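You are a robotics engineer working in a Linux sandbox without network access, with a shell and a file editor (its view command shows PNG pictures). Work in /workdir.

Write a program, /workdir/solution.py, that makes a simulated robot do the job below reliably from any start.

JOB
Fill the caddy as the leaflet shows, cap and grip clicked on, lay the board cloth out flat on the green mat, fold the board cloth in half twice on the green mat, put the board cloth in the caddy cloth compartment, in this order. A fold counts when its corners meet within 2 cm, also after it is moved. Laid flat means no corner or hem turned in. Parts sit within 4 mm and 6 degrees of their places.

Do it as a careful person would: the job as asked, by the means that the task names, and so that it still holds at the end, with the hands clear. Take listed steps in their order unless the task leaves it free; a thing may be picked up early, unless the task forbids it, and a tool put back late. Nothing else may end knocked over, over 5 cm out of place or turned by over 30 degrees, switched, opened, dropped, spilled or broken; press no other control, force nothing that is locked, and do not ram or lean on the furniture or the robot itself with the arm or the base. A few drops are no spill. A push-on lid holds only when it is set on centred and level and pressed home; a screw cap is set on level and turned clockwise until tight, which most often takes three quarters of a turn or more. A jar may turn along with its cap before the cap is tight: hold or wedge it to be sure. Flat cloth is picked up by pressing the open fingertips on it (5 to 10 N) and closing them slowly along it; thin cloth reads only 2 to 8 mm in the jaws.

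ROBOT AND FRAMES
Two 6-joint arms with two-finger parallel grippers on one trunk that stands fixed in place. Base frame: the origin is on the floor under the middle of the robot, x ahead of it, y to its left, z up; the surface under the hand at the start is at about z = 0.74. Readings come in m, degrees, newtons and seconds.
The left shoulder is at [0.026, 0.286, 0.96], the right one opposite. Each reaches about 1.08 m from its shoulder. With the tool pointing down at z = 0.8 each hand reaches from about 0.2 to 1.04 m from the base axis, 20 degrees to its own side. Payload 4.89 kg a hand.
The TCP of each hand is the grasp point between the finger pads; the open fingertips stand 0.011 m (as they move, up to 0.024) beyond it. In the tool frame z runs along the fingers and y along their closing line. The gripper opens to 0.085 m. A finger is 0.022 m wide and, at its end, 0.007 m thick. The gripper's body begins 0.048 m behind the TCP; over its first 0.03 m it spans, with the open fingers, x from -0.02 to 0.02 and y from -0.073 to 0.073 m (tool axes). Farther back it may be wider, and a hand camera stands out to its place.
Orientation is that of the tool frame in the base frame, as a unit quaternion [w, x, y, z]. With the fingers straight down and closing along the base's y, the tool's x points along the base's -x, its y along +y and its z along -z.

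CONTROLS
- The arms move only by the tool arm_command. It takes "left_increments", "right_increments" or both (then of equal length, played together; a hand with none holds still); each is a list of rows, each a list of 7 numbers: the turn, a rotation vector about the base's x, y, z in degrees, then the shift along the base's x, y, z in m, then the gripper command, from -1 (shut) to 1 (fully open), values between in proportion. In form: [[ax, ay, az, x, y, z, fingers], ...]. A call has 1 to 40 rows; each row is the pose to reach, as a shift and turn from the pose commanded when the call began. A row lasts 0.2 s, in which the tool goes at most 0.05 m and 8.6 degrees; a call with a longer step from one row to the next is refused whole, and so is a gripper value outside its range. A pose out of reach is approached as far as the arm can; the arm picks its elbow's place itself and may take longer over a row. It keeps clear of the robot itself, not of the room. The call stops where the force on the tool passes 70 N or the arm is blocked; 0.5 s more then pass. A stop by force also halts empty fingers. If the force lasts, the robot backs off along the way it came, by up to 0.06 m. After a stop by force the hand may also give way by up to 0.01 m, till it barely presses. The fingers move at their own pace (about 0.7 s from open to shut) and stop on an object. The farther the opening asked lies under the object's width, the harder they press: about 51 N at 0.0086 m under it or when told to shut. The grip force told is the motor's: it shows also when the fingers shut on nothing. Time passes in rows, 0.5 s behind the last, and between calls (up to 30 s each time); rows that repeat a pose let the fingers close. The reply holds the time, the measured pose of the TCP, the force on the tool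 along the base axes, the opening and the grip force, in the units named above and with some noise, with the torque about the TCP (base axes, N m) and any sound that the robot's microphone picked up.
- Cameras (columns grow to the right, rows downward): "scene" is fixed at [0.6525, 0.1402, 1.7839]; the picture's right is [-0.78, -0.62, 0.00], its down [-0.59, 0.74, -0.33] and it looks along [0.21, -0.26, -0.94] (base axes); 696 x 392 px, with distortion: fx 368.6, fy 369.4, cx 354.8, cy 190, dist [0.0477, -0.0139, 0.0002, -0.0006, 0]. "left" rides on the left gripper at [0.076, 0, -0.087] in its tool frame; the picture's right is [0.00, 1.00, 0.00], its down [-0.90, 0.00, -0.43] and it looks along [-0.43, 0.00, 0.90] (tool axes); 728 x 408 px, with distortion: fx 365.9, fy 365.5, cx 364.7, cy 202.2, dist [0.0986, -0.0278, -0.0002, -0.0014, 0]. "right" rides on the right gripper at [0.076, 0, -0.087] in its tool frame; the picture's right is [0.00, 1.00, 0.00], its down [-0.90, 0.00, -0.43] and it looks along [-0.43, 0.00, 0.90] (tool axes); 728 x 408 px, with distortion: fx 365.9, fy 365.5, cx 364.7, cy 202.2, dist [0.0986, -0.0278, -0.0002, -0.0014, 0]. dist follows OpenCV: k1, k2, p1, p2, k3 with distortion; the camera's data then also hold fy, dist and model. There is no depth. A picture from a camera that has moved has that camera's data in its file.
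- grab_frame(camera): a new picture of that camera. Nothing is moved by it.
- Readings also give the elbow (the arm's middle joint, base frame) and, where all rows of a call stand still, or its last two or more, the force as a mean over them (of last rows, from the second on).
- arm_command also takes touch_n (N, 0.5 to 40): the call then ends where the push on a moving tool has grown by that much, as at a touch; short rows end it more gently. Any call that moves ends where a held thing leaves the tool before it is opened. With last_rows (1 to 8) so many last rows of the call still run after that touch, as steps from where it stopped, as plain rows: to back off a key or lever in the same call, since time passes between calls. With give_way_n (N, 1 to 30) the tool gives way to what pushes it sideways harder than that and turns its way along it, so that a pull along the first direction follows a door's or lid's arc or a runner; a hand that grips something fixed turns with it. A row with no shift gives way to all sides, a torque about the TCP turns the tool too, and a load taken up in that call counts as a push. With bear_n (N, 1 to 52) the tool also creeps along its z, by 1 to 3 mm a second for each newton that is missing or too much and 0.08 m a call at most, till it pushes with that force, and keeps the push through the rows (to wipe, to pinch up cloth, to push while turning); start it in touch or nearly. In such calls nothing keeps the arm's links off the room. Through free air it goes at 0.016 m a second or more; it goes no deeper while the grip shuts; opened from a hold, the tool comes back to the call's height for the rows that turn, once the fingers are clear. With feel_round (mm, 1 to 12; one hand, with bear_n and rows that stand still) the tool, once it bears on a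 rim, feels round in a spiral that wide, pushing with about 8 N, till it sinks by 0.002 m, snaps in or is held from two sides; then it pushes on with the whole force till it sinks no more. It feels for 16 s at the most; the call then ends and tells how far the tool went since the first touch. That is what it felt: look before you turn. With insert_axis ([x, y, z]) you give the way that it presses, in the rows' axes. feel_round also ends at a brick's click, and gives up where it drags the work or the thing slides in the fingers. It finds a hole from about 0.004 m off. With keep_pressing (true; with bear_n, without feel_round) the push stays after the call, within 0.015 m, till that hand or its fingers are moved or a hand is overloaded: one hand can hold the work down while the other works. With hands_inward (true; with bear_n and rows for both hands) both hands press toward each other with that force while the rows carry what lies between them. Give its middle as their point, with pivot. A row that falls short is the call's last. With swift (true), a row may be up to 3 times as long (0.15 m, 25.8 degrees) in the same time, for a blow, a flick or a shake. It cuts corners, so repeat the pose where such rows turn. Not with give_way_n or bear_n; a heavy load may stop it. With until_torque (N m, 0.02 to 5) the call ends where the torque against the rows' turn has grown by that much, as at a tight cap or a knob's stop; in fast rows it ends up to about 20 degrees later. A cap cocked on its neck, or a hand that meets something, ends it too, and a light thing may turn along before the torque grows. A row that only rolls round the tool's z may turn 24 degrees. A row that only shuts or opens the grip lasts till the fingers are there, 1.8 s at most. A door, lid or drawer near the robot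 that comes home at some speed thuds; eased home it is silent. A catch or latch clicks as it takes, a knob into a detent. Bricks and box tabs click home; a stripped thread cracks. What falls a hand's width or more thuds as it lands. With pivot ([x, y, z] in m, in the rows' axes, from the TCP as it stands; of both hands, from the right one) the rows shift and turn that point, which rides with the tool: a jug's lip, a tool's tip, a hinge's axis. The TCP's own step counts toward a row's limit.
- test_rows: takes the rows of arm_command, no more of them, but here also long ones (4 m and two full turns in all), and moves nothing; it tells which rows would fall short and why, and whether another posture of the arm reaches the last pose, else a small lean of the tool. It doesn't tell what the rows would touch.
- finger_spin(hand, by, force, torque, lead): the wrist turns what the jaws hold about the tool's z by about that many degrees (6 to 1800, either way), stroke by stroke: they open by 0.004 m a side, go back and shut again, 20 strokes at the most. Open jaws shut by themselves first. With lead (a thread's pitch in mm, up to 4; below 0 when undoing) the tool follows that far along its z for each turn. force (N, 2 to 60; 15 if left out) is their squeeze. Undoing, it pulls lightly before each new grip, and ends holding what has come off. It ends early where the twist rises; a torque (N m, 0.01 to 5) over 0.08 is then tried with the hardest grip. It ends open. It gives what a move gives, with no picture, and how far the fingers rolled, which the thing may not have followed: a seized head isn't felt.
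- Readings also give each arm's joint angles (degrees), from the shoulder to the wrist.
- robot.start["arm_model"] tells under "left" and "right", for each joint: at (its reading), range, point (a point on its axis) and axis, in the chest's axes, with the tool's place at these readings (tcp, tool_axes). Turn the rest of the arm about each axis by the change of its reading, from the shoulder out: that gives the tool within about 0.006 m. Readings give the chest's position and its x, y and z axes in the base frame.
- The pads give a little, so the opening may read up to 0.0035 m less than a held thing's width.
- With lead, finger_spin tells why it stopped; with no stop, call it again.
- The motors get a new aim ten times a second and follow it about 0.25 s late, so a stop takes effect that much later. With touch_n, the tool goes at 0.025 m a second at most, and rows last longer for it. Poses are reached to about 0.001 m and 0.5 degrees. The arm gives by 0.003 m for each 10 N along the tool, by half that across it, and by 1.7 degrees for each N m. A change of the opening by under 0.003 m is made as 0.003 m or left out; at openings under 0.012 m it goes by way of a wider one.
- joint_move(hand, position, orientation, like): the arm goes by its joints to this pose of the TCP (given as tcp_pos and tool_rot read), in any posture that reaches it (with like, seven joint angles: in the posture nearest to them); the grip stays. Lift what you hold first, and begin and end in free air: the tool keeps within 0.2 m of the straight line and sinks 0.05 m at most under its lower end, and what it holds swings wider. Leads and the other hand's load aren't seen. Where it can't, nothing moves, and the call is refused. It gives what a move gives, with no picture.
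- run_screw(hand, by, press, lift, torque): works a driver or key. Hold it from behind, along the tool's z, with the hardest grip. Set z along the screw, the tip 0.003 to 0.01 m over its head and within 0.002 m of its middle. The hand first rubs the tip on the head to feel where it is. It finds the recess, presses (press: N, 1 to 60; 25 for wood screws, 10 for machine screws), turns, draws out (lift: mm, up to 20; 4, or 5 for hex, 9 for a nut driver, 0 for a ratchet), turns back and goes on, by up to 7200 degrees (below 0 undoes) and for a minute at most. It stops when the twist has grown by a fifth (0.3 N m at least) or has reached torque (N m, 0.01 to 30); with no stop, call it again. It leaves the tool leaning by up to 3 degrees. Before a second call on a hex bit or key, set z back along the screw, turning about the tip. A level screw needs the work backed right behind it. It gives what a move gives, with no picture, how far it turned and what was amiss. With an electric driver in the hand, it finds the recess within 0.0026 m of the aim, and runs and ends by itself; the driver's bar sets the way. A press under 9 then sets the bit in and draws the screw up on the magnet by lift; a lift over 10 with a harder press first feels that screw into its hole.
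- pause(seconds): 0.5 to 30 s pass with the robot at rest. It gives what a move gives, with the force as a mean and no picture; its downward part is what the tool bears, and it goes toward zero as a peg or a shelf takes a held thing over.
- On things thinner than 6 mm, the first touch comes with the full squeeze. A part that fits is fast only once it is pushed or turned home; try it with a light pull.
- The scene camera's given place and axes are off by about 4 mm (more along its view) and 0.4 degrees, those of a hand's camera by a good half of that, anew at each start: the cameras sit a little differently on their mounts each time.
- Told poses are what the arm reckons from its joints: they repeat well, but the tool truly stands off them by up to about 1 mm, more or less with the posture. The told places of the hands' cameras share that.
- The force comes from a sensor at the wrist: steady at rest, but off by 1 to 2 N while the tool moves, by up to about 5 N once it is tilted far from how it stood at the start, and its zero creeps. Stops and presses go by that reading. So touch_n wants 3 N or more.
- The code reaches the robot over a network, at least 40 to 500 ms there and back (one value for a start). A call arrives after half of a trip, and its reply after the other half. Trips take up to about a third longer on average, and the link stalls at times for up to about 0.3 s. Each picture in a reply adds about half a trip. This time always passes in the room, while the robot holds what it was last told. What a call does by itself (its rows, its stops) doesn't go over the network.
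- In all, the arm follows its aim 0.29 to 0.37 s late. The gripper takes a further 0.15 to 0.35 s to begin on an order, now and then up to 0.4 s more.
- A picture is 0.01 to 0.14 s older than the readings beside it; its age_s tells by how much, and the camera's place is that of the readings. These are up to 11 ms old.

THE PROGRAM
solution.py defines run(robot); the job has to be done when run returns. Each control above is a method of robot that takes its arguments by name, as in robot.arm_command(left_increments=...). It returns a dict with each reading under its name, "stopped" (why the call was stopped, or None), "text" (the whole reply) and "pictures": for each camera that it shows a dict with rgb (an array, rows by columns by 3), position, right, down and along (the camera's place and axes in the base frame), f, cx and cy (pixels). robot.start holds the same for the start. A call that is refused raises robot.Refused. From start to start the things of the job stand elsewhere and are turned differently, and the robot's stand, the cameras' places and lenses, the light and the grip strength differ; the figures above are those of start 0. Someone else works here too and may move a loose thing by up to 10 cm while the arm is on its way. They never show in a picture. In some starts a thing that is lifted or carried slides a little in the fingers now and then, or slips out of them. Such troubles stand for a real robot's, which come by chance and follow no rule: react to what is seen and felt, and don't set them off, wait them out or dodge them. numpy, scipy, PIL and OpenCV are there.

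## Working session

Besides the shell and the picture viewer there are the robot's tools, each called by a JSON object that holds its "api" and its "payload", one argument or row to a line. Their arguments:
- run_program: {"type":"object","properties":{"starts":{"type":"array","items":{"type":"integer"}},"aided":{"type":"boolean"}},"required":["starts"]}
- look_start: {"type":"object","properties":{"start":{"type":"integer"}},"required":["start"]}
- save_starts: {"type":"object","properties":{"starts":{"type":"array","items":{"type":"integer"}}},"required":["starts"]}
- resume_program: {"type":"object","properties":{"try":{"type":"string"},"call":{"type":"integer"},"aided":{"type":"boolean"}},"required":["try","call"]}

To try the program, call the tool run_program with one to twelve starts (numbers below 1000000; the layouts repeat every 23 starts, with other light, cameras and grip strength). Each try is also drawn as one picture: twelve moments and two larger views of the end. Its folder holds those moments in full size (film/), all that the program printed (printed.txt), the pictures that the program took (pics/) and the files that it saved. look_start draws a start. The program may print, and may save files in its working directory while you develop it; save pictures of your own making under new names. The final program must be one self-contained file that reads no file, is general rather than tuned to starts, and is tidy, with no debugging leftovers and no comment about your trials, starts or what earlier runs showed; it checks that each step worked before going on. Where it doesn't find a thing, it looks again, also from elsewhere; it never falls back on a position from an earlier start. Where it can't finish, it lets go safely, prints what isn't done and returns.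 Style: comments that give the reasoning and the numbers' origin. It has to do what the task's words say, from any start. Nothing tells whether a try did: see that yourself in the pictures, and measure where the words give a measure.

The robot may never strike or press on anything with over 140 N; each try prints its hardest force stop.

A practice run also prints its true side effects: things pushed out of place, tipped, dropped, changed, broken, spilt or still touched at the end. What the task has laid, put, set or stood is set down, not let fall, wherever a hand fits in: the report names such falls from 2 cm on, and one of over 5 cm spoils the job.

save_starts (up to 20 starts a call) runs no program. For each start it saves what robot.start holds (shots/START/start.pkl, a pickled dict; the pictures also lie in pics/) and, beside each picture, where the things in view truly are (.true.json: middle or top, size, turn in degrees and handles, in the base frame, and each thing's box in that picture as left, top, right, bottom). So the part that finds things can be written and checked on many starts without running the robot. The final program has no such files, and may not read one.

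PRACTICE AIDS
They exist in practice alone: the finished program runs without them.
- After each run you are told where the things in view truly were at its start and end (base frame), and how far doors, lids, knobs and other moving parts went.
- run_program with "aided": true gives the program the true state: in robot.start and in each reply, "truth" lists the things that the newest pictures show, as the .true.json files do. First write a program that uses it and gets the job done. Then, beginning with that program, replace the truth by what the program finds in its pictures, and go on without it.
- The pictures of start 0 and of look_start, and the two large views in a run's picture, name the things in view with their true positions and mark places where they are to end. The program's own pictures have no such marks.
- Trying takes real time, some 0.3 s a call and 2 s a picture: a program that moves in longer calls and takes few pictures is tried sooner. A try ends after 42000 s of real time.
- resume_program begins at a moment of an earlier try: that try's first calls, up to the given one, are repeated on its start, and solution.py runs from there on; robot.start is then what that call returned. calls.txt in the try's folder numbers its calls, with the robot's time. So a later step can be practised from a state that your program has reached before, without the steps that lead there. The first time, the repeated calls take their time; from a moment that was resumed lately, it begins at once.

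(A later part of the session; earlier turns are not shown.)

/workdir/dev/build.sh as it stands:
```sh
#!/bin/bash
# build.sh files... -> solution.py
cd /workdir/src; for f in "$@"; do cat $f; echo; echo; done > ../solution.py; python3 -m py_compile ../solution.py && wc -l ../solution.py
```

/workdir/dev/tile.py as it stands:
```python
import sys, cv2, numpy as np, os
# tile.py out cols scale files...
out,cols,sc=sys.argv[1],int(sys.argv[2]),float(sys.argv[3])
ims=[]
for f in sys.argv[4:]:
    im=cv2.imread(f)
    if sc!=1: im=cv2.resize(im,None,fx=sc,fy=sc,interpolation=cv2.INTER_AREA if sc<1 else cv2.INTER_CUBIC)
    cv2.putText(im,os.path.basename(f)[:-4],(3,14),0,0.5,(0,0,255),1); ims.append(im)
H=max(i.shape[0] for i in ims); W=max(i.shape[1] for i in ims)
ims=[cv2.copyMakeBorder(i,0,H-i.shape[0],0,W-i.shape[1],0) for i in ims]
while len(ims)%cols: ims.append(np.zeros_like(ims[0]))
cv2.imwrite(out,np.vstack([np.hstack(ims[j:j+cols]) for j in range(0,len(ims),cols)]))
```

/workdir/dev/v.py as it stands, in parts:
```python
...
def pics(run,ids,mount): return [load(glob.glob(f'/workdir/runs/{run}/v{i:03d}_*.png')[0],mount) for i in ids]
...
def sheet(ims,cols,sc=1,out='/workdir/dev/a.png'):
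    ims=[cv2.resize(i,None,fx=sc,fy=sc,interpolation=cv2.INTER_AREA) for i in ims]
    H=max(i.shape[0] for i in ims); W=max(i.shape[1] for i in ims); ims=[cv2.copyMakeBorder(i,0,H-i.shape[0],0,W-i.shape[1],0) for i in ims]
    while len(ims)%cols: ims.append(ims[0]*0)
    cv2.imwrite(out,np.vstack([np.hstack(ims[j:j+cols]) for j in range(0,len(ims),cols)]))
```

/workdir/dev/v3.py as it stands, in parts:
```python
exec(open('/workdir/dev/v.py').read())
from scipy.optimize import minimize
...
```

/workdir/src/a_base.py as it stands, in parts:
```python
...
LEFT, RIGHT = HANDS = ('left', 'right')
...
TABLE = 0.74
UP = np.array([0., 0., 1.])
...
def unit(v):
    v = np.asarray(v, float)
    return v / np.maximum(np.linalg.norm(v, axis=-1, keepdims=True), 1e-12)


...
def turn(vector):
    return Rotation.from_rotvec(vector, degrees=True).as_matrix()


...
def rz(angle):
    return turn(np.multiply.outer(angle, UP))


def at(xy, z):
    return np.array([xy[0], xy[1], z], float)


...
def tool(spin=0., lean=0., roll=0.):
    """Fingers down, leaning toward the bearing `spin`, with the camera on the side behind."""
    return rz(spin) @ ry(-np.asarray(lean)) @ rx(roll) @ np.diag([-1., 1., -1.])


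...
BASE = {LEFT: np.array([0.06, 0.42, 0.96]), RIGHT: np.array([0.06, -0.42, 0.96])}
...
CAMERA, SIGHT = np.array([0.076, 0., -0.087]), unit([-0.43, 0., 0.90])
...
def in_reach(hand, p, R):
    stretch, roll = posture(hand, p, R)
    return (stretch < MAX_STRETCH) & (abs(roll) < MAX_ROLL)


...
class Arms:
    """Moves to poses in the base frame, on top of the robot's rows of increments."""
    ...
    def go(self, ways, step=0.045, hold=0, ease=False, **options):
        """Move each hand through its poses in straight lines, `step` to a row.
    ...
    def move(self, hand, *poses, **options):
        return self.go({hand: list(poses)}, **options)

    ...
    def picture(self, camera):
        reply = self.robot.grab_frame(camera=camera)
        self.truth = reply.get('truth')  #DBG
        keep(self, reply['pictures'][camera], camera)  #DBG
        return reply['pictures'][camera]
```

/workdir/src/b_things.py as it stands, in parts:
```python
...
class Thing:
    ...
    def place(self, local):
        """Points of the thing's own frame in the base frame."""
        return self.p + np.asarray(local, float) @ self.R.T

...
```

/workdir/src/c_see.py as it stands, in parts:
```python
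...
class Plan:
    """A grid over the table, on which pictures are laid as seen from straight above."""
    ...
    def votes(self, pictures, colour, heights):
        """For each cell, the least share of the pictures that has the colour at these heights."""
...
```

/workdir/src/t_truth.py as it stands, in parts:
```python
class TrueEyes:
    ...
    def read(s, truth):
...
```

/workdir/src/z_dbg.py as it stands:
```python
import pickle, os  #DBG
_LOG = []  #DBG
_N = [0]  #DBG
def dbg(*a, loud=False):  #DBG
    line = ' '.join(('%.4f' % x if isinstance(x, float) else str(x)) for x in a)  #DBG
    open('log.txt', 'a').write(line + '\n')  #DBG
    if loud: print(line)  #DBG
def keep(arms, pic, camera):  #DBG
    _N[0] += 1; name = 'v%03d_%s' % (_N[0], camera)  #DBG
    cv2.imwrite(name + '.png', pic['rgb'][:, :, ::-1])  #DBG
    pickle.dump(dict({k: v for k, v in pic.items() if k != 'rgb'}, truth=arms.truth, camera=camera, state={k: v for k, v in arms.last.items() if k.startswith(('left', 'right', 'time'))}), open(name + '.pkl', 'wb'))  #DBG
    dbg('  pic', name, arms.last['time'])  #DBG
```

View /workdir/dev/a.png

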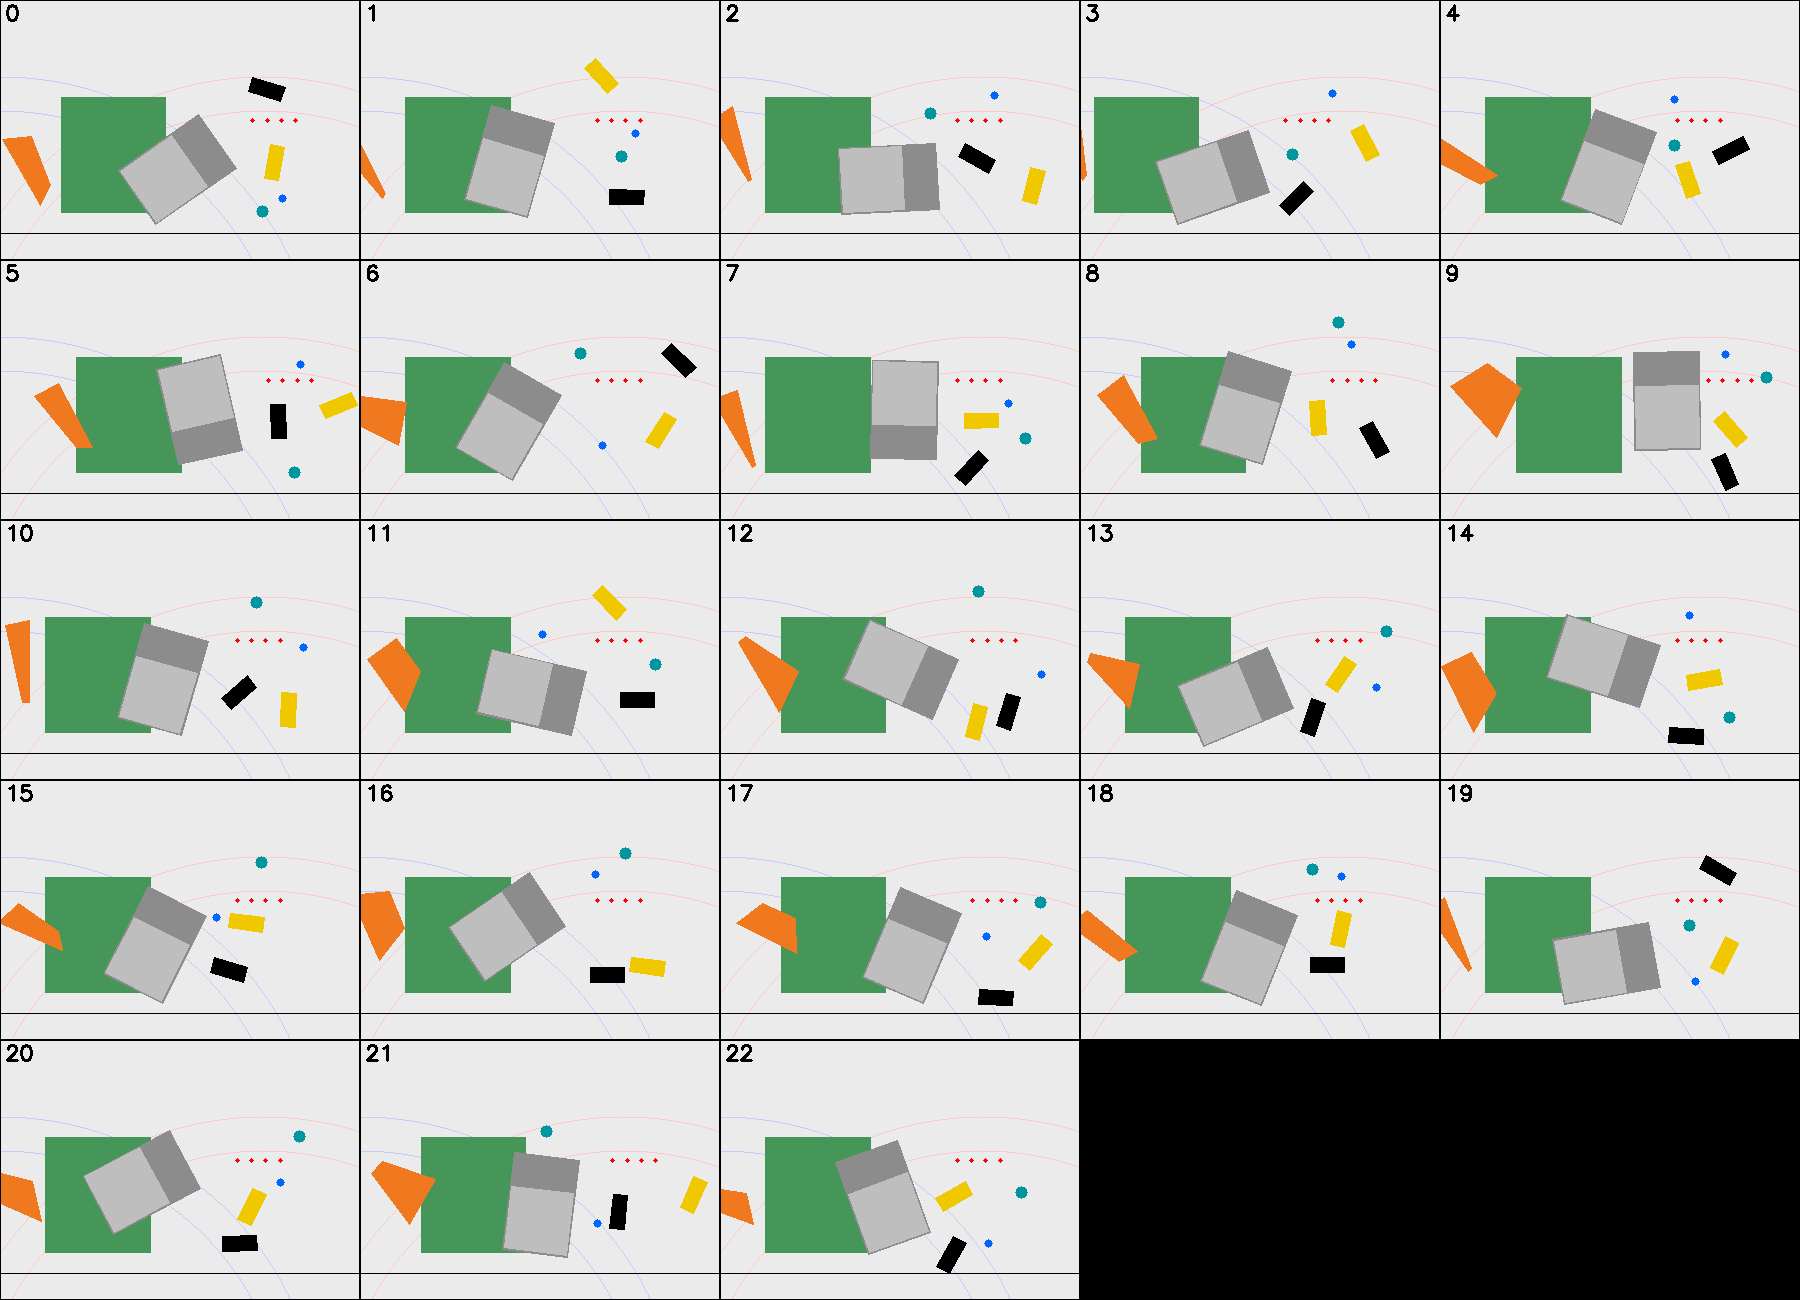

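View /workdir/dev/b.png

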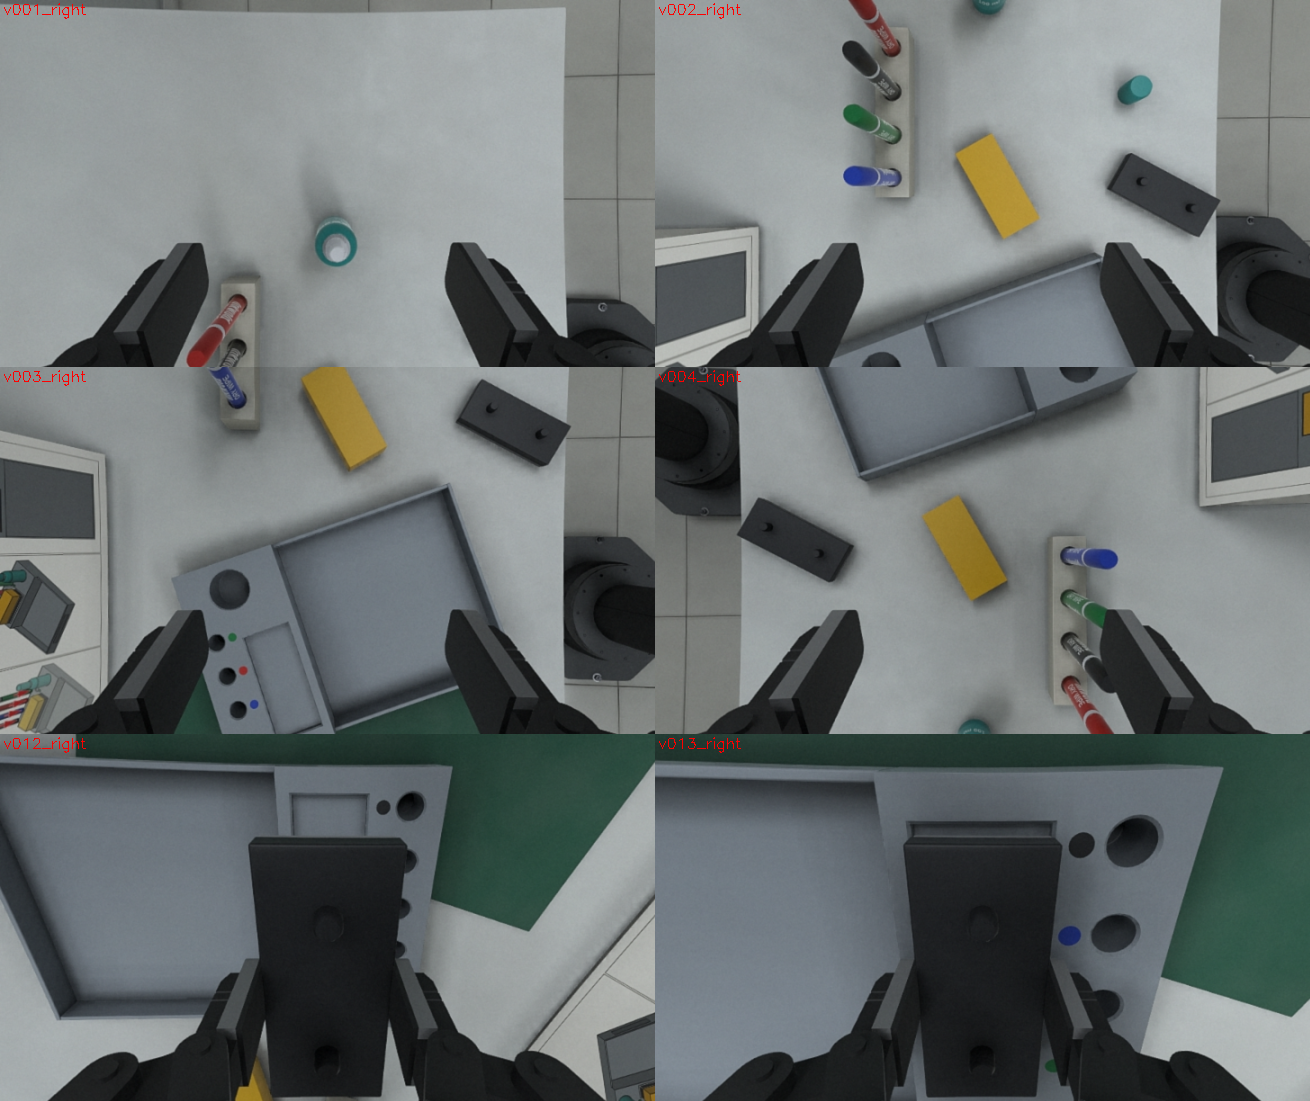

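```bash
cd /workdir && cat > src/t_survey.py <<'EOF'
PARK = {LEFT: (np.array([0.55, 0.55, 1.02]), tool()), RIGHT: (np.array([0.55, -0.45, 1.02]), tool())}
def sight(hand, target, spin, distance):
    away = unit((target - BASE[hand]) * [1, 1, 0])
    for slant in range(0, 51, 5):
        swing = turn(slant * np.cross(away, UP))
        R = swing @ tool(spin, -20)
        p = target + distance * swing @ UP - R @ CAMERA
        if in_reach(hand, p, R):
            break
    return p, R
def run(robot):
    arms = Arms(robot); T = {t['name']: t for t in robot.start['truth']}
    y0 = T['green mat']['top'][1]
    arms.go(PARK, hold=1); arms.picture('scene')
    def look(hand, target, spin, d):
        arms.move(hand, sight(hand, np.array(target), spin, d), hold=1); arms.picture(hand)
    for dy, spin in ((-0.68, 90), (-0.50, 90), (-0.32, 90), (-0.14, 90), (-0.14, -90), (-0.42, -90)):
        look(RIGHT, [0.87, y0 + dy, TABLE], spin, 0.39)
    c = T['kit caddy']; b = Thing('caddy', at(c['centre'], TABLE), rz(c['yaw'])).place([0, 0.11, 0.036])
    for spin, d in ((-90, 0.25), (0, 0.25), (90, 0.25)): look(RIGHT, b, spin, d)
    arms.move(RIGHT, PARK[RIGHT])
    for spin in (90, 0, -90): look(LEFT, [0.835, y0, TABLE], spin, 0.42)
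    h = T['board cloth']['centre']
    for spin in (-90, 0): look(LEFT, at(h, TABLE), spin, 0.33)
EOF
dev/build.sh a_base.py z_dbg.py b_things.py t_survey.py
```

```text
432 ../solution.py
```

{"api": "run_program", "payload": {
  "starts": [1,2,3,5,6,8,9,11,13,16,21],
  "aided": true
}}

```text
start 1: the program ran to its end; ended at 60 s after 32 calls; force stops 0; side effects: none; picture: runs/042_start1/film.png
truly, at the start (base frame, m): kit caddy middle [0.814, -0.057, 0.76], turned -106.0 degrees; kit pen middle [0.945, -0.428, 0.812], turned -90.0 degrees; kit pen middle [0.945, -0.336, 0.812], turned -90.0 degrees; kit pen middle [0.945, -0.474, 0.812], turned -90.0 degrees; kit pen middle [0.945, -0.382, 0.812], turned -90.0 degrees; cleaner bottle middle [0.83, -0.413, 0.798], turned 84.0 degrees; eraser pad middle [0.701, -0.431, 0.751], turned -91.0 degrees; spray cap middle [0.903, -0.46, 0.755], turned 94.0 degrees; eraser grip middle [1.088, -0.351, 0.751], turned 43.0 degrees; board cloth middle [0.807, 0.395, 0.761], its own corners [[0.713, 0.338, 0.741], [0.814, 0.37, 0.741], [0.873, 0.502, 0.741], [0.808, 0.344, 0.751]], 20% lying open; green mat top [0.835, 0.108, 0.742], turned -90.0 degrees; caddy cloth compartment top [0.764, -0.043, 0.746], turned -106.0 degrees
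truly, at the end (base frame, m): kit caddy middle [0.814, -0.057, 0.76], turned -106.0 degrees; kit pen middle [0.945, -0.428, 0.812], turned -90.0 degrees; kit pen middle [0.945, -0.336, 0.812], turned -90.0 degrees; kit pen middle [0.945, -0.474, 0.812], turned -90.0 degrees; kit pen middle [0.945, -0.382, 0.812], turned -90.0 degrees; cleaner bottle middle [0.83, -0.413, 0.798], turned 84.0 degrees; eraser pad middle [0.701, -0.431, 0.751], turned -91.0 degrees; spray cap middle [0.903, -0.46, 0.755], turned 94.0 degrees; eraser grip middle [1.088, -0.351, 0.751], turned 43.0 degrees; board cloth middle [0.807, 0.395, 0.761], its own corners [[0.713, 0.338, 0.741], [0.814, 0.37, 0.741], [0.873, 0.502, 0.741], [0.808, 0.344, 0.751]], 20% lying open; green mat top [0.835, 0.108, 0.742], turned -90.0 degrees; caddy cloth compartment top [0.764, -0.043, 0.746], turned -106.0 degrees

start 2: the program ran to its end; ended at 60 s after 32 calls; force stops 0; side effects: none; picture: runs/042_start2/film.png
truly, at the start (base frame, m): kit caddy middle [0.76, -0.118, 0.759], turned -177.0 degrees; kit pen middle [0.945, -0.428, 0.812], turned -90.0 degrees; kit pen middle [0.945, -0.336, 0.812], turned -90.0 degrees; kit pen middle [0.945, -0.474, 0.812], turned -90.0 degrees; kit pen middle [0.945, -0.382, 0.812], turned -90.0 degrees; cleaner bottle middle [0.968, -0.253, 0.798], turned -42.0 degrees; eraser pad middle [0.825, -0.399, 0.751], turned -119.0 degrees; spray cap middle [1.024, -0.455, 0.755], turned 141.0 degrees; eraser grip middle [0.737, -0.581, 0.751], turned 166.0 degrees; board cloth middle [0.87, 0.356, 0.76], its own corners [[0.759, 0.319, 0.741], [0.872, 0.333, 0.741], [0.947, 0.454, 0.741], [0.874, 0.292, 0.742]], 23% lying open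; green mat top [0.835, 0.108, 0.742], turned -90.0 degrees; caddy cloth compartment top [0.758, -0.066, 0.746], turned -177.0 degrees
truly, at the end (base frame, m): kit caddy middle [0.76, -0.118, 0.759], turned -177.0 degrees; kit pen middle [0.945, -0.428, 0.812], turned -90.0 degrees; kit pen middle [0.945, -0.336, 0.812], turned -90.0 degrees; kit pen middle [0.945, -0.474, 0.812], turned -90.0 degrees; kit pen middle [0.945, -0.382, 0.812], turned -90.0 degrees; cleaner bottle middle [0.968, -0.253, 0.798], turned -42.0 degrees; eraser pad middle [0.825, -0.399, 0.751], turned -119.0 degrees; spray cap middle [1.024, -0.455, 0.755], turned 141.0 degrees; eraser grip middle [0.737, -0.581, 0.751], turned 166.0 degrees; board cloth middle [0.87, 0.356, 0.76], its own corners [[0.759, 0.319, 0.741], [0.872, 0.333, 0.741], [0.947, 0.454, 0.741], [0.874, 0.292, 0.742]], 23% lying open; green mat top [0.835, 0.108, 0.742], turned -90.0 degrees; caddy cloth compartment top [0.758, -0.066, 0.746], turned -177.0 degrees

start 3: the program ran to its end; ended at 64 s after 32 calls; force stops 0; side effects: none; picture: runs/042_start3/film.png
truly, at the start (base frame, m): kit caddy middle [0.765, -0.004, 0.76], turned -161.0 degrees; kit pen middle [0.945, -0.328, 0.812], turned -90.0 degrees; kit pen middle [0.945, -0.236, 0.812], turned -90.0 degrees; kit pen middle [0.945, -0.374, 0.812], turned -90.0 degrees; kit pen middle [0.945, -0.282, 0.812], turned -90.0 degrees; cleaner bottle middle [0.837, -0.258, 0.798], turned -160.0 degrees; eraser pad middle [0.697, -0.271, 0.751], turned -45.0 degrees; spray cap middle [1.033, -0.386, 0.755], turned -31.0 degrees; eraser grip middle [0.875, -0.49, 0.751], turned -152.0 degrees; board cloth middle [0.877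, 0.426, 0.759], its own corners [[0.771, 0.399, 0.741], [0.873, 0.407, 0.741], [0.978, 0.521, 0.741], [0.863, 0.364, 0.743]], 26% lying open; green mat top [0.835, 0.208, 0.742], turned -90.0 degrees; caddy cloth compartment top [0.748, 0.046, 0.746], turned -161.0 degrees
truly, at the end (base frame, m): kit caddy middle [0.765, -0.004, 0.76], turned -161.0 degrees; kit pen middle [0.945, -0.328, 0.812], turned -90.0 degrees; kit pen middle [0.945, -0.236, 0.812], turned -90.0 degrees; kit pen middle [0.945, -0.374, 0.812], turned -90.0 degrees; kit pen middle [0.945, -0.282, 0.812], turned -90.0 degrees; cleaner bottle middle [0.837, -0.258, 0.798], turned -160.0 degrees; eraser pad middle [0.697, -0.271, 0.751], turned -45.0 degrees; spray cap middle [1.033, -0.386, 0.755], turned -31.0 degrees; eraser grip middle [0.875, -0.49, 0.751], turned -152.0 degrees; board cloth middle [0.877, 0.426, 0.759], its own corners [[0.771, 0.399, 0.741], [0.873, 0.407, 0.741], [0.978, 0.521, 0.741], [0.863, 0.364, 0.743]], 26% lying open; green mat top [0.835, 0.208, 0.742], turned -90.0 degrees; caddy cloth compartment top [0.748, 0.046, 0.746], turned -161.0 degrees

start 5: the program ran to its end; ended at 62 s after 32 calls; force stops 0; side effects: none; picture: runs/042_start5/film.png
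truly, at the start (base frame, m): kit caddy middle [0.852, -0.216, 0.759], turned 103.0 degrees; kit pen middle [0.945, -0.528, 0.812], turned -90.0 degrees; kit pen middle [0.945, -0.436, 0.812], turned -90.0 degrees; kit pen middle [0.945, -0.574, 0.812], turned -90.0 degrees; kit pen middle [0.945, -0.482, 0.812], turned -90.0 degrees; cleaner bottle middle [0.652, -0.519, 0.798], turned 86.0 degrees; eraser pad middle [0.814, -0.468, 0.751], turned 1.0 degrees; spray cap middle [0.998, -0.539, 0.755], turned -129.0 degrees; eraser grip middle [0.866, -0.66, 0.751], turned -68.0 degrees; board cloth middle [0.836, 0.192, 0.763], its own corners [[0.731, 0.125, 0.745], [0.826, 0.184, 0.741], [0.894, 0.309, 0.743], [0.846, 0.125, 0.743]], 22% lying open; green mat top [0.835, 0.008, 0.742], turned -90.0 degrees; caddy cloth compartment top [0.903, -0.204, 0.746], turned 103.0 degrees
truly, at the end (base frame, m): kit caddy middle [0.852, -0.216, 0.759], turned 103.0 degrees; kit pen middle [0.945, -0.528, 0.812], turned -90.0 degrees; kit pen middle [0.945, -0.436, 0.812], turned -90.0 degrees; kit pen middle [0.945, -0.574, 0.812], turned -90.0 degrees; kit pen middle [0.945, -0.482, 0.812], turned -90.0 degrees; cleaner bottle middle [0.652, -0.519, 0.798], turned 86.0 degrees; eraser pad middle [0.814, -0.468, 0.751], turned 1.0 degrees; spray cap middle [0.998, -0.539, 0.755], turned -129.0 degrees; eraser grip middle [0.866, -0.66, 0.751], turned -68.0 degrees; board cloth middle [0.836, 0.192, 0.763], its own corners [[0.731, 0.125, 0.745], [0.826, 0.184, 0.741], [0.894, 0.309, 0.743], [0.846, 0.125, 0.743]], 22% lying open; green mat top [0.835, 0.008, 0.742], turned -90.0 degrees; caddy cloth compartment top [0.903, -0.204, 0.746], turned 103.0 degrees

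start 6: the program ran to its end; ended at 75 s after 32 calls; force stops 0; side effects: none; picture: runs/042_start6/film.png
truly, at the start (base frame, m): kit caddy middle [0.814, -0.053, 0.76], turned -120.0 degrees; kit pen middle [0.945, -0.428, 0.812], turned -90.0 degrees; kit pen middle [0.945, -0.336, 0.812], turned -90.0 degrees; kit pen middle [0.945, -0.474, 0.812], turned -90.0 degrees; kit pen middle [0.945, -0.382, 0.812], turned -90.0 degrees; cleaner bottle middle [1.032, -0.283, 0.798], turned 111.0 degrees; eraser pad middle [1.009, -0.597, 0.751], turned -135.0 degrees; spray cap middle [0.739, -0.352, 0.755], turned 40.0 degrees; eraser grip middle [0.786, -0.541, 0.751], turned -32.0 degrees; board cloth middle [0.824, 0.338, 0.76], its own corners [[0.771, 0.249, 0.744], [0.809, 0.329, 0.741], [0.829, 0.483, 0.741], [0.876, 0.272, 0.745]], 20% lying open; green mat top [0.835, 0.108, 0.742], turned -90.0 degrees; caddy cloth compartment top [0.769, -0.026, 0.746], turned -120.0 degrees
truly, at the end (base frame, m): kit caddy middle [0.814, -0.053, 0.76], turned -120.0 degrees; kit pen middle [0.945, -0.428, 0.812], turned -90.0 degrees; kit pen middle [0.945, -0.336, 0.812], turned -90.0 degrees; kit pen middle [0.945, -0.474, 0.812], turned -90.0 degrees; kit pen middle [0.945, -0.382, 0.812], turned -90.0 degrees; cleaner bottle middle [1.032, -0.283, 0.798], turned 111.0 degrees; eraser pad middle [1.009, -0.597, 0.751], turned -135.0 degrees; spray cap middle [0.739, -0.352, 0.755], turned 40.0 degrees; eraser grip middle [0.786, -0.541, 0.751], turned -32.0 degrees; board cloth middle [0.824, 0.338, 0.76], its own corners [[0.771, 0.249, 0.744], [0.809, 0.329, 0.741], [0.829, 0.483, 0.741], [0.876, 0.272, 0.745]], 20% lying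 open; green mat top [0.835, 0.108, 0.742], turned -90.0 degrees; caddy cloth compartment top [0.769, -0.026, 0.746], turned -120.0 degrees

start 8: the program ran to its end; ended at 63 s after 32 calls; force stops 0; side effects: none; picture: runs/042_start8/film.png
truly, at the start (base frame, m): kit caddy middle [0.857, -0.108, 0.76], turned -107.0 degrees; kit pen middle [0.945, -0.478, 0.812], turned -90.0 degrees; kit pen middle [0.945, -0.386, 0.812], turned -90.0 degrees; kit pen middle [0.945, -0.524, 0.812], turned -90.0 degrees; kit pen middle [0.945, -0.432, 0.812], turned -90.0 degrees; cleaner bottle middle [1.132, -0.404, 0.798], turned -61.0 degrees; eraser pad middle [0.755, -0.52, 0.751], turned 29.0 degrees; spray cap middle [1.059, -0.447, 0.755], turned 28.0 degrees; eraser grip middle [0.825, -0.339, 0.751], turned -177.0 degrees; board cloth middle [0.848, 0.242, 0.762], its own corners [[0.76, 0.172, 0.743], [0.847, 0.232, 0.742], [0.898, 0.363, 0.741], [0.854, 0.18, 0.743]], 25% lying open; green mat top [0.835, 0.058, 0.742], turned -90.0 degrees; caddy cloth compartment top [0.807, -0.093, 0.746], turned -107.0 degrees
truly, at the end (base frame, m): kit caddy middle [0.857, -0.108, 0.76], turned -107.0 degrees; kit pen middle [0.945, -0.478, 0.812], turned -90.0 degrees; kit pen middle [0.945, -0.386, 0.812], turned -90.0 degrees; kit pen middle [0.945, -0.524, 0.812], turned -90.0 degrees; kit pen middle [0.945, -0.432, 0.812], turned -90.0 degrees; cleaner bottle middle [1.132, -0.404, 0.798], turned -61.0 degrees; eraser pad middle [0.755, -0.52, 0.751], turned 29.0 degrees; spray cap middle [1.059, -0.447, 0.755], turned 28.0 degrees; eraser grip middle [0.825, -0.339, 0.751], turned -177.0 degrees; board cloth middle [0.848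, 0.242, 0.762], its own corners [[0.76, 0.172, 0.743], [0.847, 0.232, 0.742], [0.898, 0.363, 0.741], [0.854, 0.18, 0.743]], 25% lying open; green mat top [0.835, 0.058, 0.742], turned -90.0 degrees; caddy cloth compartment top [0.807, -0.093, 0.746], turned -107.0 degrees

start 9: the program ran to its end; ended at 78 s after 32 calls; force stops 0; side effects: none; picture: runs/042_start9/film.png
truly, at the start (base frame, m): kit caddy middle [0.881, -0.304, 0.758], turned -89.0 degrees; kit pen middle [0.945, -0.528, 0.812], turned -90.0 degrees; kit pen middle [0.945, -0.436, 0.812], turned -90.0 degrees; kit pen middle [0.945, -0.574, 0.812], turned -90.0 degrees; kit pen middle [0.945, -0.482, 0.812], turned -90.0 degrees; cleaner bottle middle [0.956, -0.623, 0.798], turned 35.0 degrees; eraser pad middle [0.653, -0.49, 0.751], turned -156.0 degrees; spray cap middle [1.027, -0.49, 0.755], turned 69.0 degrees; eraser grip middle [0.789, -0.506, 0.751], turned -138.0 degrees; board cloth middle [0.882, 0.263, 0.758], its own corners [[0.772, 0.229, 0.742], [0.879, 0.228, 0.741], [0.927, 0.386, 0.745], [0.921, 0.161, 0.743]], 30% lying open; green mat top [0.835, 0.008, 0.742], turned -90.0 degrees; caddy cloth compartment top [0.829, -0.305, 0.744], turned -89.0 degrees
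truly, at the end (base frame, m): kit caddy middle [0.881, -0.304, 0.758], turned -89.0 degrees; kit pen middle [0.945, -0.528, 0.812], turned -90.0 degrees; kit pen middle [0.945, -0.436, 0.812], turned -90.0 degrees; kit pen middle [0.945, -0.574, 0.812], turned -90.0 degrees; kit pen middle [0.945, -0.482, 0.812], turned -90.0 degrees; cleaner bottle middle [0.956, -0.623, 0.798], turned 35.0 degrees; eraser pad middle [0.653, -0.49, 0.751], turned -156.0 degrees; spray cap middle [1.027, -0.49, 0.755], turned 69.0 degrees; eraser grip middle [0.789, -0.506, 0.751], turned -138.0 degrees; board cloth middle [0.882, 0.263, 0.758], its own corners [[0.772, 0.229, 0.742], [0.879, 0.228, 0.741], [0.927, 0.386, 0.745], [0.921, 0.161, 0.743]], 30% lying open; green mat top [0.835, 0.008, 0.742], turned -90.0 degrees; caddy cloth compartment top [0.829, -0.305, 0.744], turned -89.0 degrees

start 11: the program ran to its end; ended at 72 s after 32 calls; force stops 0; side effects: none; picture: runs/042_start11/film.png
truly, at the start (base frame, m): kit caddy middle [0.781, -0.127, 0.76], turned 167.0 degrees; kit pen middle [0.945, -0.428, 0.812], turned -90.0 degrees; kit pen middle [0.945, -0.336, 0.812], turned -90.0 degrees; kit pen middle [0.945, -0.474, 0.812], turned -90.0 degrees; kit pen middle [0.945, -0.382, 0.812], turned -90.0 degrees; cleaner bottle middle [0.87, -0.523, 0.798], turned -34.0 degrees; eraser pad middle [0.756, -0.466, 0.751], turned 89.0 degrees; spray cap middle [0.966, -0.162, 0.755], turned -58.0 degrees; eraser grip middle [1.066, -0.376, 0.751], turned -135.0 degrees; board cloth middle [0.834, 0.303, 0.76], its own corners [[0.743, 0.262, 0.743], [0.836, 0.3, 0.741], [0.885, 0.395, 0.749], [0.846, 0.228, 0.743]], 23% lying open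; green mat top [0.835, 0.108, 0.742], turned -90.0 degrees; caddy cloth compartment top [0.793, -0.076, 0.746], turned 167.0 degrees
truly, at the end (base frame, m): kit caddy middle [0.781, -0.127, 0.76], turned 167.0 degrees; kit pen middle [0.945, -0.428, 0.812], turned -90.0 degrees; kit pen middle [0.945, -0.336, 0.812], turned -90.0 degrees; kit pen middle [0.945, -0.474, 0.812], turned -90.0 degrees; kit pen middle [0.945, -0.382, 0.812], turned -90.0 degrees; cleaner bottle middle [0.87, -0.523, 0.798], turned -34.0 degrees; eraser pad middle [0.756, -0.466, 0.751], turned 89.0 degrees; spray cap middle [0.966, -0.162, 0.755], turned -58.0 degrees; eraser grip middle [1.066, -0.376, 0.751], turned -135.0 degrees; board cloth middle [0.834, 0.303, 0.76], its own corners [[0.743, 0.262, 0.743], [0.836, 0.3, 0.741], [0.885, 0.395, 0.749], [0.846, 0.228, 0.743]], 23% lying open; green mat top [0.835, 0.108, 0.742], turned -90.0 degrees; caddy cloth compartment top [0.793, -0.076, 0.746], turned 167.0 degrees

start 13: the program ran to its end; ended at 70 s after 32 calls; force stops 0; side effects: none; picture: runs/042_start13/film.png
truly, at the start (base frame, m): kit caddy middle [0.765, -0.077, 0.76], turned -157.0 degrees; kit pen middle [0.945, -0.428, 0.812], turned -90.0 degrees; kit pen middle [0.945, -0.336, 0.812], turned -90.0 degrees; kit pen middle [0.945, -0.474, 0.812], turned -90.0 degrees; kit pen middle [0.945, -0.382, 0.812], turned -90.0 degrees; cleaner bottle middle [0.974, -0.558, 0.798], turned 176.0 degrees; eraser pad middle [0.7, -0.323, 0.751], turned -18.0 degrees; spray cap middle [0.797, -0.525, 0.755], turned -133.0 degrees; eraser grip middle [0.837, -0.413, 0.751], turned 146.0 degrees; board cloth middle [0.836, 0.305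, 0.762], its own corners [[0.749, 0.251, 0.743], [0.848, 0.287, 0.741], [0.877, 0.395, 0.743], [0.868, 0.23, 0.743]], 19% lying open; green mat top [0.835, 0.108, 0.742], turned -90.0 degrees; caddy cloth compartment top [0.744, -0.029, 0.746], turned -157.0 degrees
truly, at the end (base frame, m): kit caddy middle [0.765, -0.077, 0.76], turned -157.0 degrees; kit pen middle [0.945, -0.428, 0.812], turned -90.0 degrees; kit pen middle [0.945, -0.336, 0.812], turned -90.0 degrees; kit pen middle [0.945, -0.474, 0.812], turned -90.0 degrees; kit pen middle [0.945, -0.382, 0.812], turned -90.0 degrees; cleaner bottle middle [0.974, -0.558, 0.798], turned 176.0 degrees; eraser pad middle [0.7, -0.323, 0.751], turned -18.0 degrees; spray cap middle [0.797, -0.525, 0.755], turned -133.0 degrees; eraser grip middle [0.837, -0.413, 0.751], turned 146.0 degrees; board cloth middle [0.836, 0.305, 0.762], its own corners [[0.749, 0.251, 0.743], [0.848, 0.287, 0.741], [0.877, 0.395, 0.743], [0.868, 0.23, 0.743]], 19% lying open; green mat top [0.835, 0.108, 0.742], turned -90.0 degrees; caddy cloth compartment top [0.744, -0.029, 0.746], turned -157.0 degrees

start 16: the program ran to its end; ended at 73 s after 32 calls; force stops 0; side effects: none; picture: runs/042_start16/film.png
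truly, at the start (base frame, m): kit caddy middle [0.861, -0.049, 0.76], turned -146.0 degrees; kit pen middle [0.945, -0.428, 0.812], turned -90.0 degrees; kit pen middle [0.945, -0.336, 0.812], turned -90.0 degrees; kit pen middle [0.945, -0.474, 0.812], turned -90.0 degrees; kit pen middle [0.945, -0.382, 0.812], turned -90.0 degrees; cleaner bottle middle [1.096, -0.428, 0.798], turned 85.0 degrees; eraser pad middle [0.708, -0.369, 0.751], turned -89.0 degrees; spray cap middle [1.03, -0.331, 0.755], turned 135.0 degrees; eraser grip middle [0.734, -0.497, 0.751], turned -98.0 degrees; board cloth middle [0.871, 0.356, 0.758], its own corners [[0.759, 0.333, 0.741], [0.866, 0.318, 0.742], [0.961, 0.454, 0.743], [0.857, 0.277, 0.741]], 26% lying open; green mat top [0.835, 0.108, 0.742], turned -90.0 degrees; caddy cloth compartment top [0.832, -0.006, 0.747], turned -146.0 degrees
truly, at the end (base frame, m): kit caddy middle [0.861, -0.049, 0.76], turned -146.0 degrees; kit pen middle [0.945, -0.428, 0.812], turned -90.0 degrees; kit pen middle [0.945, -0.336, 0.812], turned -90.0 degrees; kit pen middle [0.945, -0.474, 0.812], turned -90.0 degrees; kit pen middle [0.945, -0.382, 0.812], turned -90.0 degrees; cleaner bottle middle [1.096, -0.428, 0.798], turned 85.0 degrees; eraser pad middle [0.708, -0.369, 0.751], turned -89.0 degrees; spray cap middle [1.03, -0.331, 0.755], turned 135.0 degrees; eraser grip middle [0.734, -0.497, 0.751], turned -98.0 degrees; board cloth middle [0.871, 0.356, 0.758], its own corners [[0.759, 0.333, 0.741], [0.866, 0.318, 0.742], [0.961, 0.454, 0.743], [0.857, 0.277, 0.741]], 26% lying open; green mat top [0.835, 0.108, 0.742], turned -90.0 degrees; caddy cloth compartment top [0.832, -0.006, 0.747], turned -146.0 degrees

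start 21: the program ran to its end; ended at 63 s after 32 calls; force stops 0; side effects: none; picture: runs/042_start21/film.png
truly, at the start (base frame, m): kit caddy middle [0.804, -0.158, 0.759], turned -97.0 degrees; kit pen middle [0.945, -0.478, 0.812], turned -90.0 degrees; kit pen middle [0.945, -0.386, 0.812], turned -90.0 degrees; kit pen middle [0.945, -0.524, 0.812], turned -90.0 degrees; kit pen middle [0.945, -0.432, 0.812], turned -90.0 degrees; cleaner bottle middle [1.039, -0.176, 0.798], turned 113.0 degrees; eraser pad middle [0.782, -0.405, 0.751], turned 174.0 degrees; spray cap middle [0.745, -0.338, 0.755], turned -43.0 degrees; eraser grip middle [0.836, -0.644, 0.751], turned -23.0 degrees; board cloth middle [0.867, 0.278, 0.762], its own corners [[0.743, 0.261, 0.743], [0.884, 0.273, 0.741], [0.904, 0.383, 0.741], [0.884, 0.178, 0.749]], 21% lying open; green mat top [0.835, 0.058, 0.742], turned -90.0 degrees; caddy cloth compartment top [0.753, -0.151, 0.746], turned -97.0 degrees
truly, at the end (base frame, m): kit caddy middle [0.804, -0.158, 0.759], turned -97.0 degrees; kit pen middle [0.945, -0.478, 0.812], turned -90.0 degrees; kit pen middle [0.945, -0.386, 0.812], turned -90.0 degrees; kit pen middle [0.945, -0.524, 0.812], turned -90.0 degrees; kit pen middle [0.945, -0.432, 0.812], turned -90.0 degrees; cleaner bottle middle [1.039, -0.176, 0.798], turned 113.0 degrees; eraser pad middle [0.782, -0.405, 0.751], turned 174.0 degrees; spray cap middle [0.745, -0.338, 0.755], turned -43.0 degrees; eraser grip middle [0.836, -0.644, 0.751], turned -23.0 degrees; board cloth middle [0.867, 0.278, 0.762], its own corners [[0.743, 0.261, 0.743], [0.884, 0.273, 0.741], [0.904, 0.383, 0.741], [0.884, 0.178, 0.749]], 21% lying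 open; green mat top [0.835, 0.058, 0.742], turned -90.0 degrees; caddy cloth compartment top [0.753, -0.151, 0.746], turned -97.0 degrees
```

```bash
cd /workdir && python3 dev/tile.py dev/a.png 3 0.8 runs/042_start6/v0*.png; grep -h '!' runs/042_*/log.txt | head
```

```text
(no output)
```

View /workdir/dev/a.png

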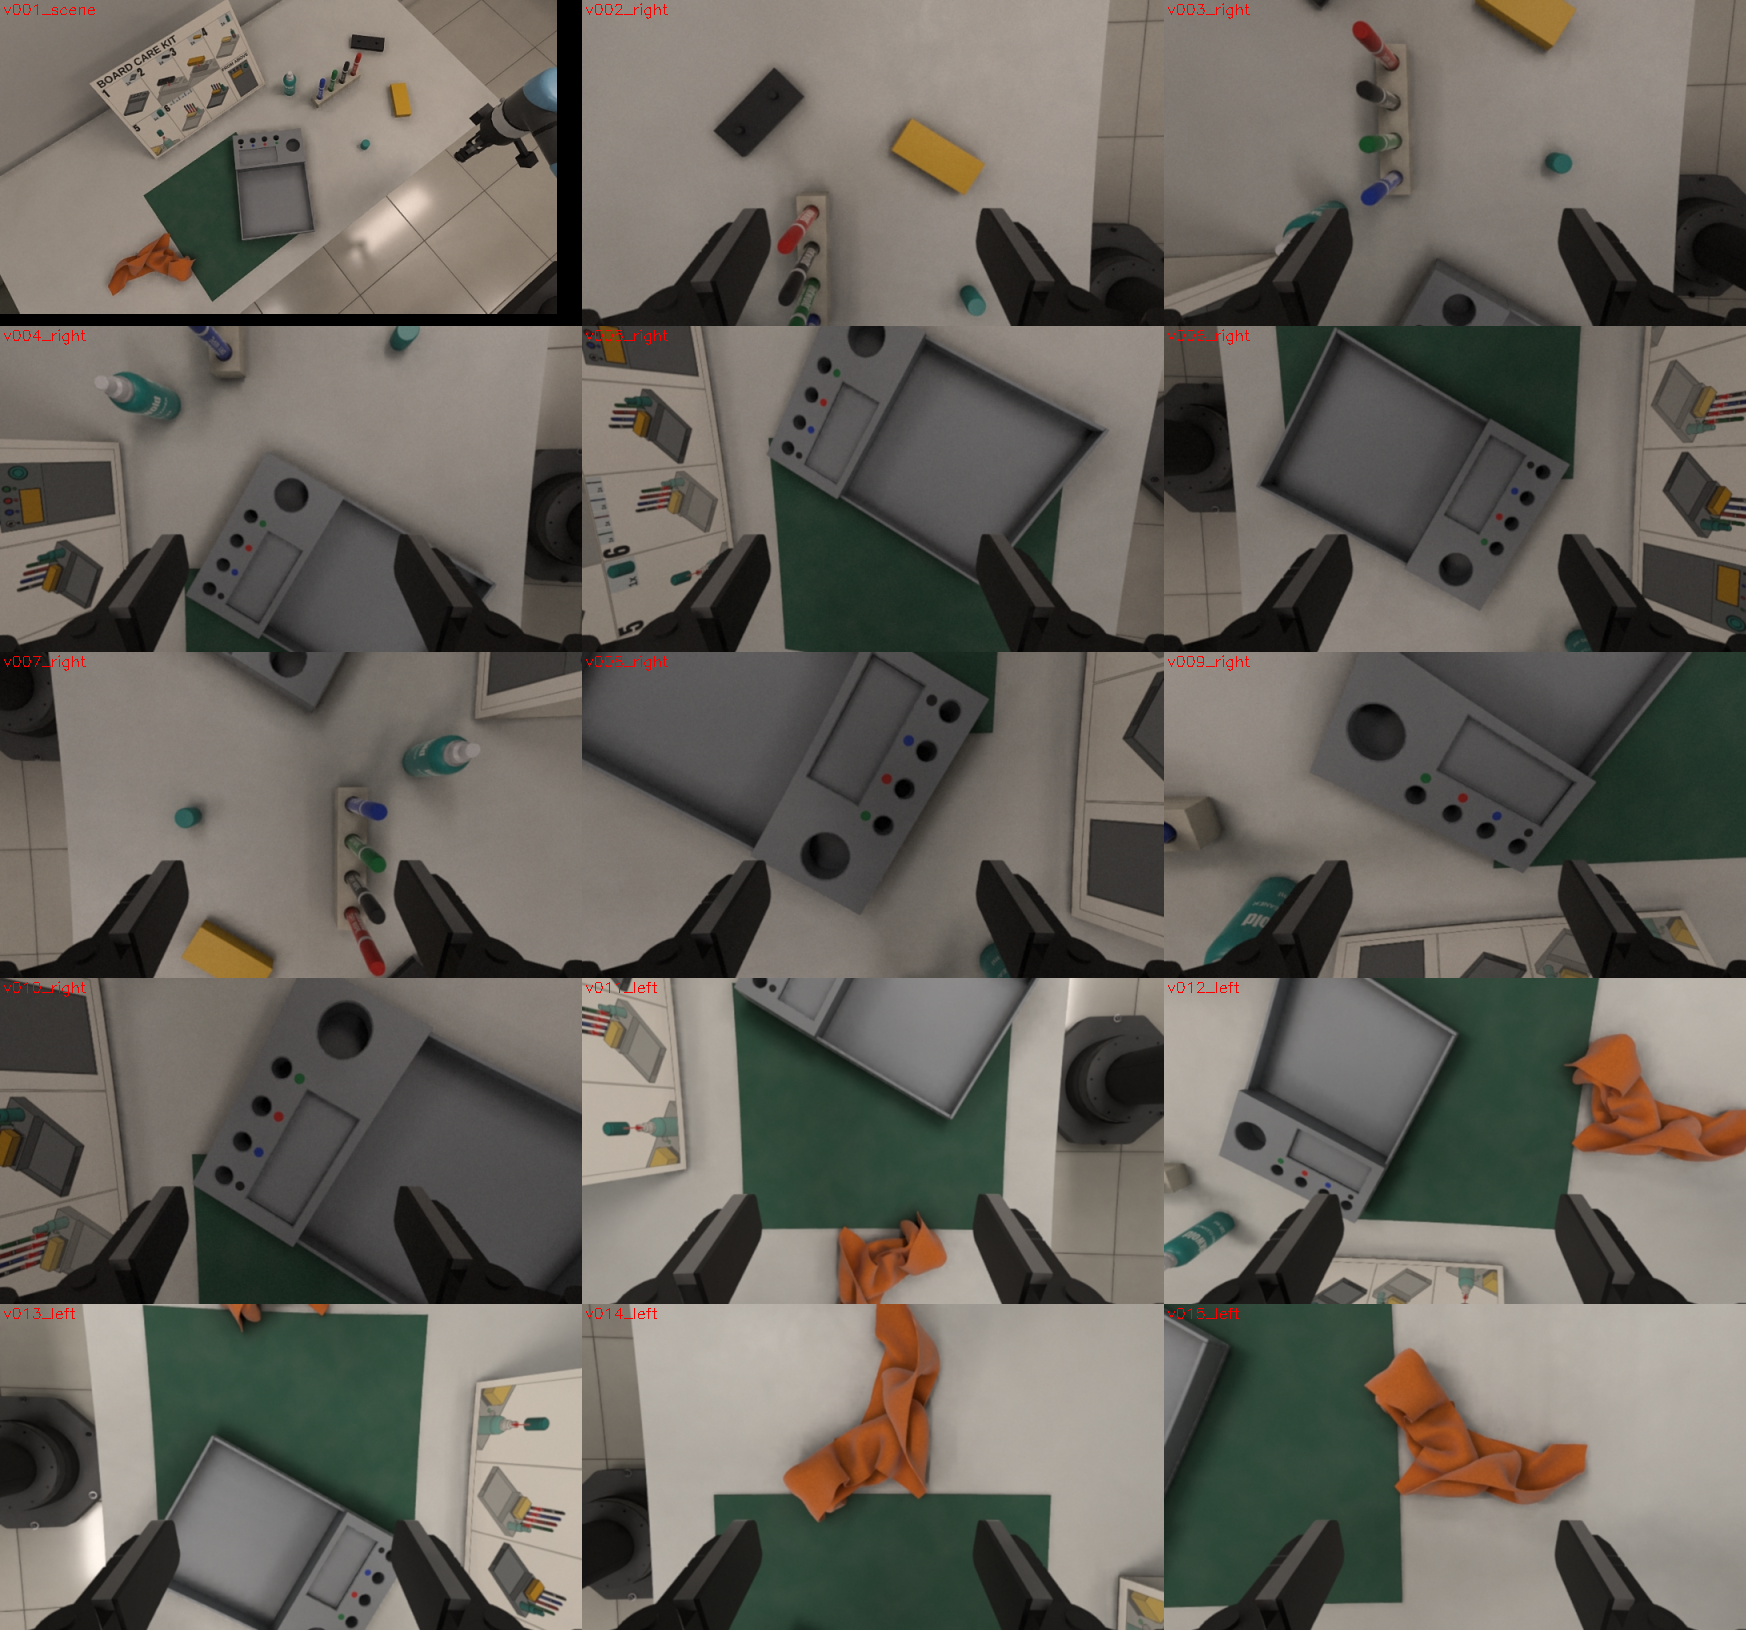

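```bash
cd /workdir && cat > dev/v4.py <<'EOF'
exec(open('/workdir/dev/v.py').read())
ims=[]
for s in (1,2,3,5,6,8,9,11,13,16,21):
    run='042_start%d'%s
    mount=np.zeros(6); P=pics(run,range(2,8),mount)
    plan=Plan([0.58,-0.85],[1.25,0.3],0.003); t=time.time()
    im=np.zeros(plan.xy.shape[:2]+(3,),np.uint8)
    for c,hs,col in [('grey',[0.776,0.76],(120,120,120)),('mat',[0.742],(0,90,0)),('black',[0.754],(255,255,255)),('yellow',[0.762],(0,255,255)),('teal',[0.755,0.768],(255,255,0)),('teal',[0.817],(255,0,255)),('red',[0.853,0.872],(0,0,255)),('green',[0.853,0.872],(0,255,0)),('blue',[0.853,0.872],(255,0,0)),('black',[0.853,0.872],(0,128,255))]:
        im[plan.votes(P,c,hs)>0.55]=col
    ims.append(cv2.resize(im[::-1,::-1],None,fx=1.4,fy=1.4,interpolation=0)); cv2.putText(ims[-1],str(s),(3,20),0,0.7,(255,255,255),1)
sheet(ims,3,1)
EOF
time python3 dev/v4.py
```

```text
real	0m10.596s
user	0m10.172s
sys	0m0.163s
```

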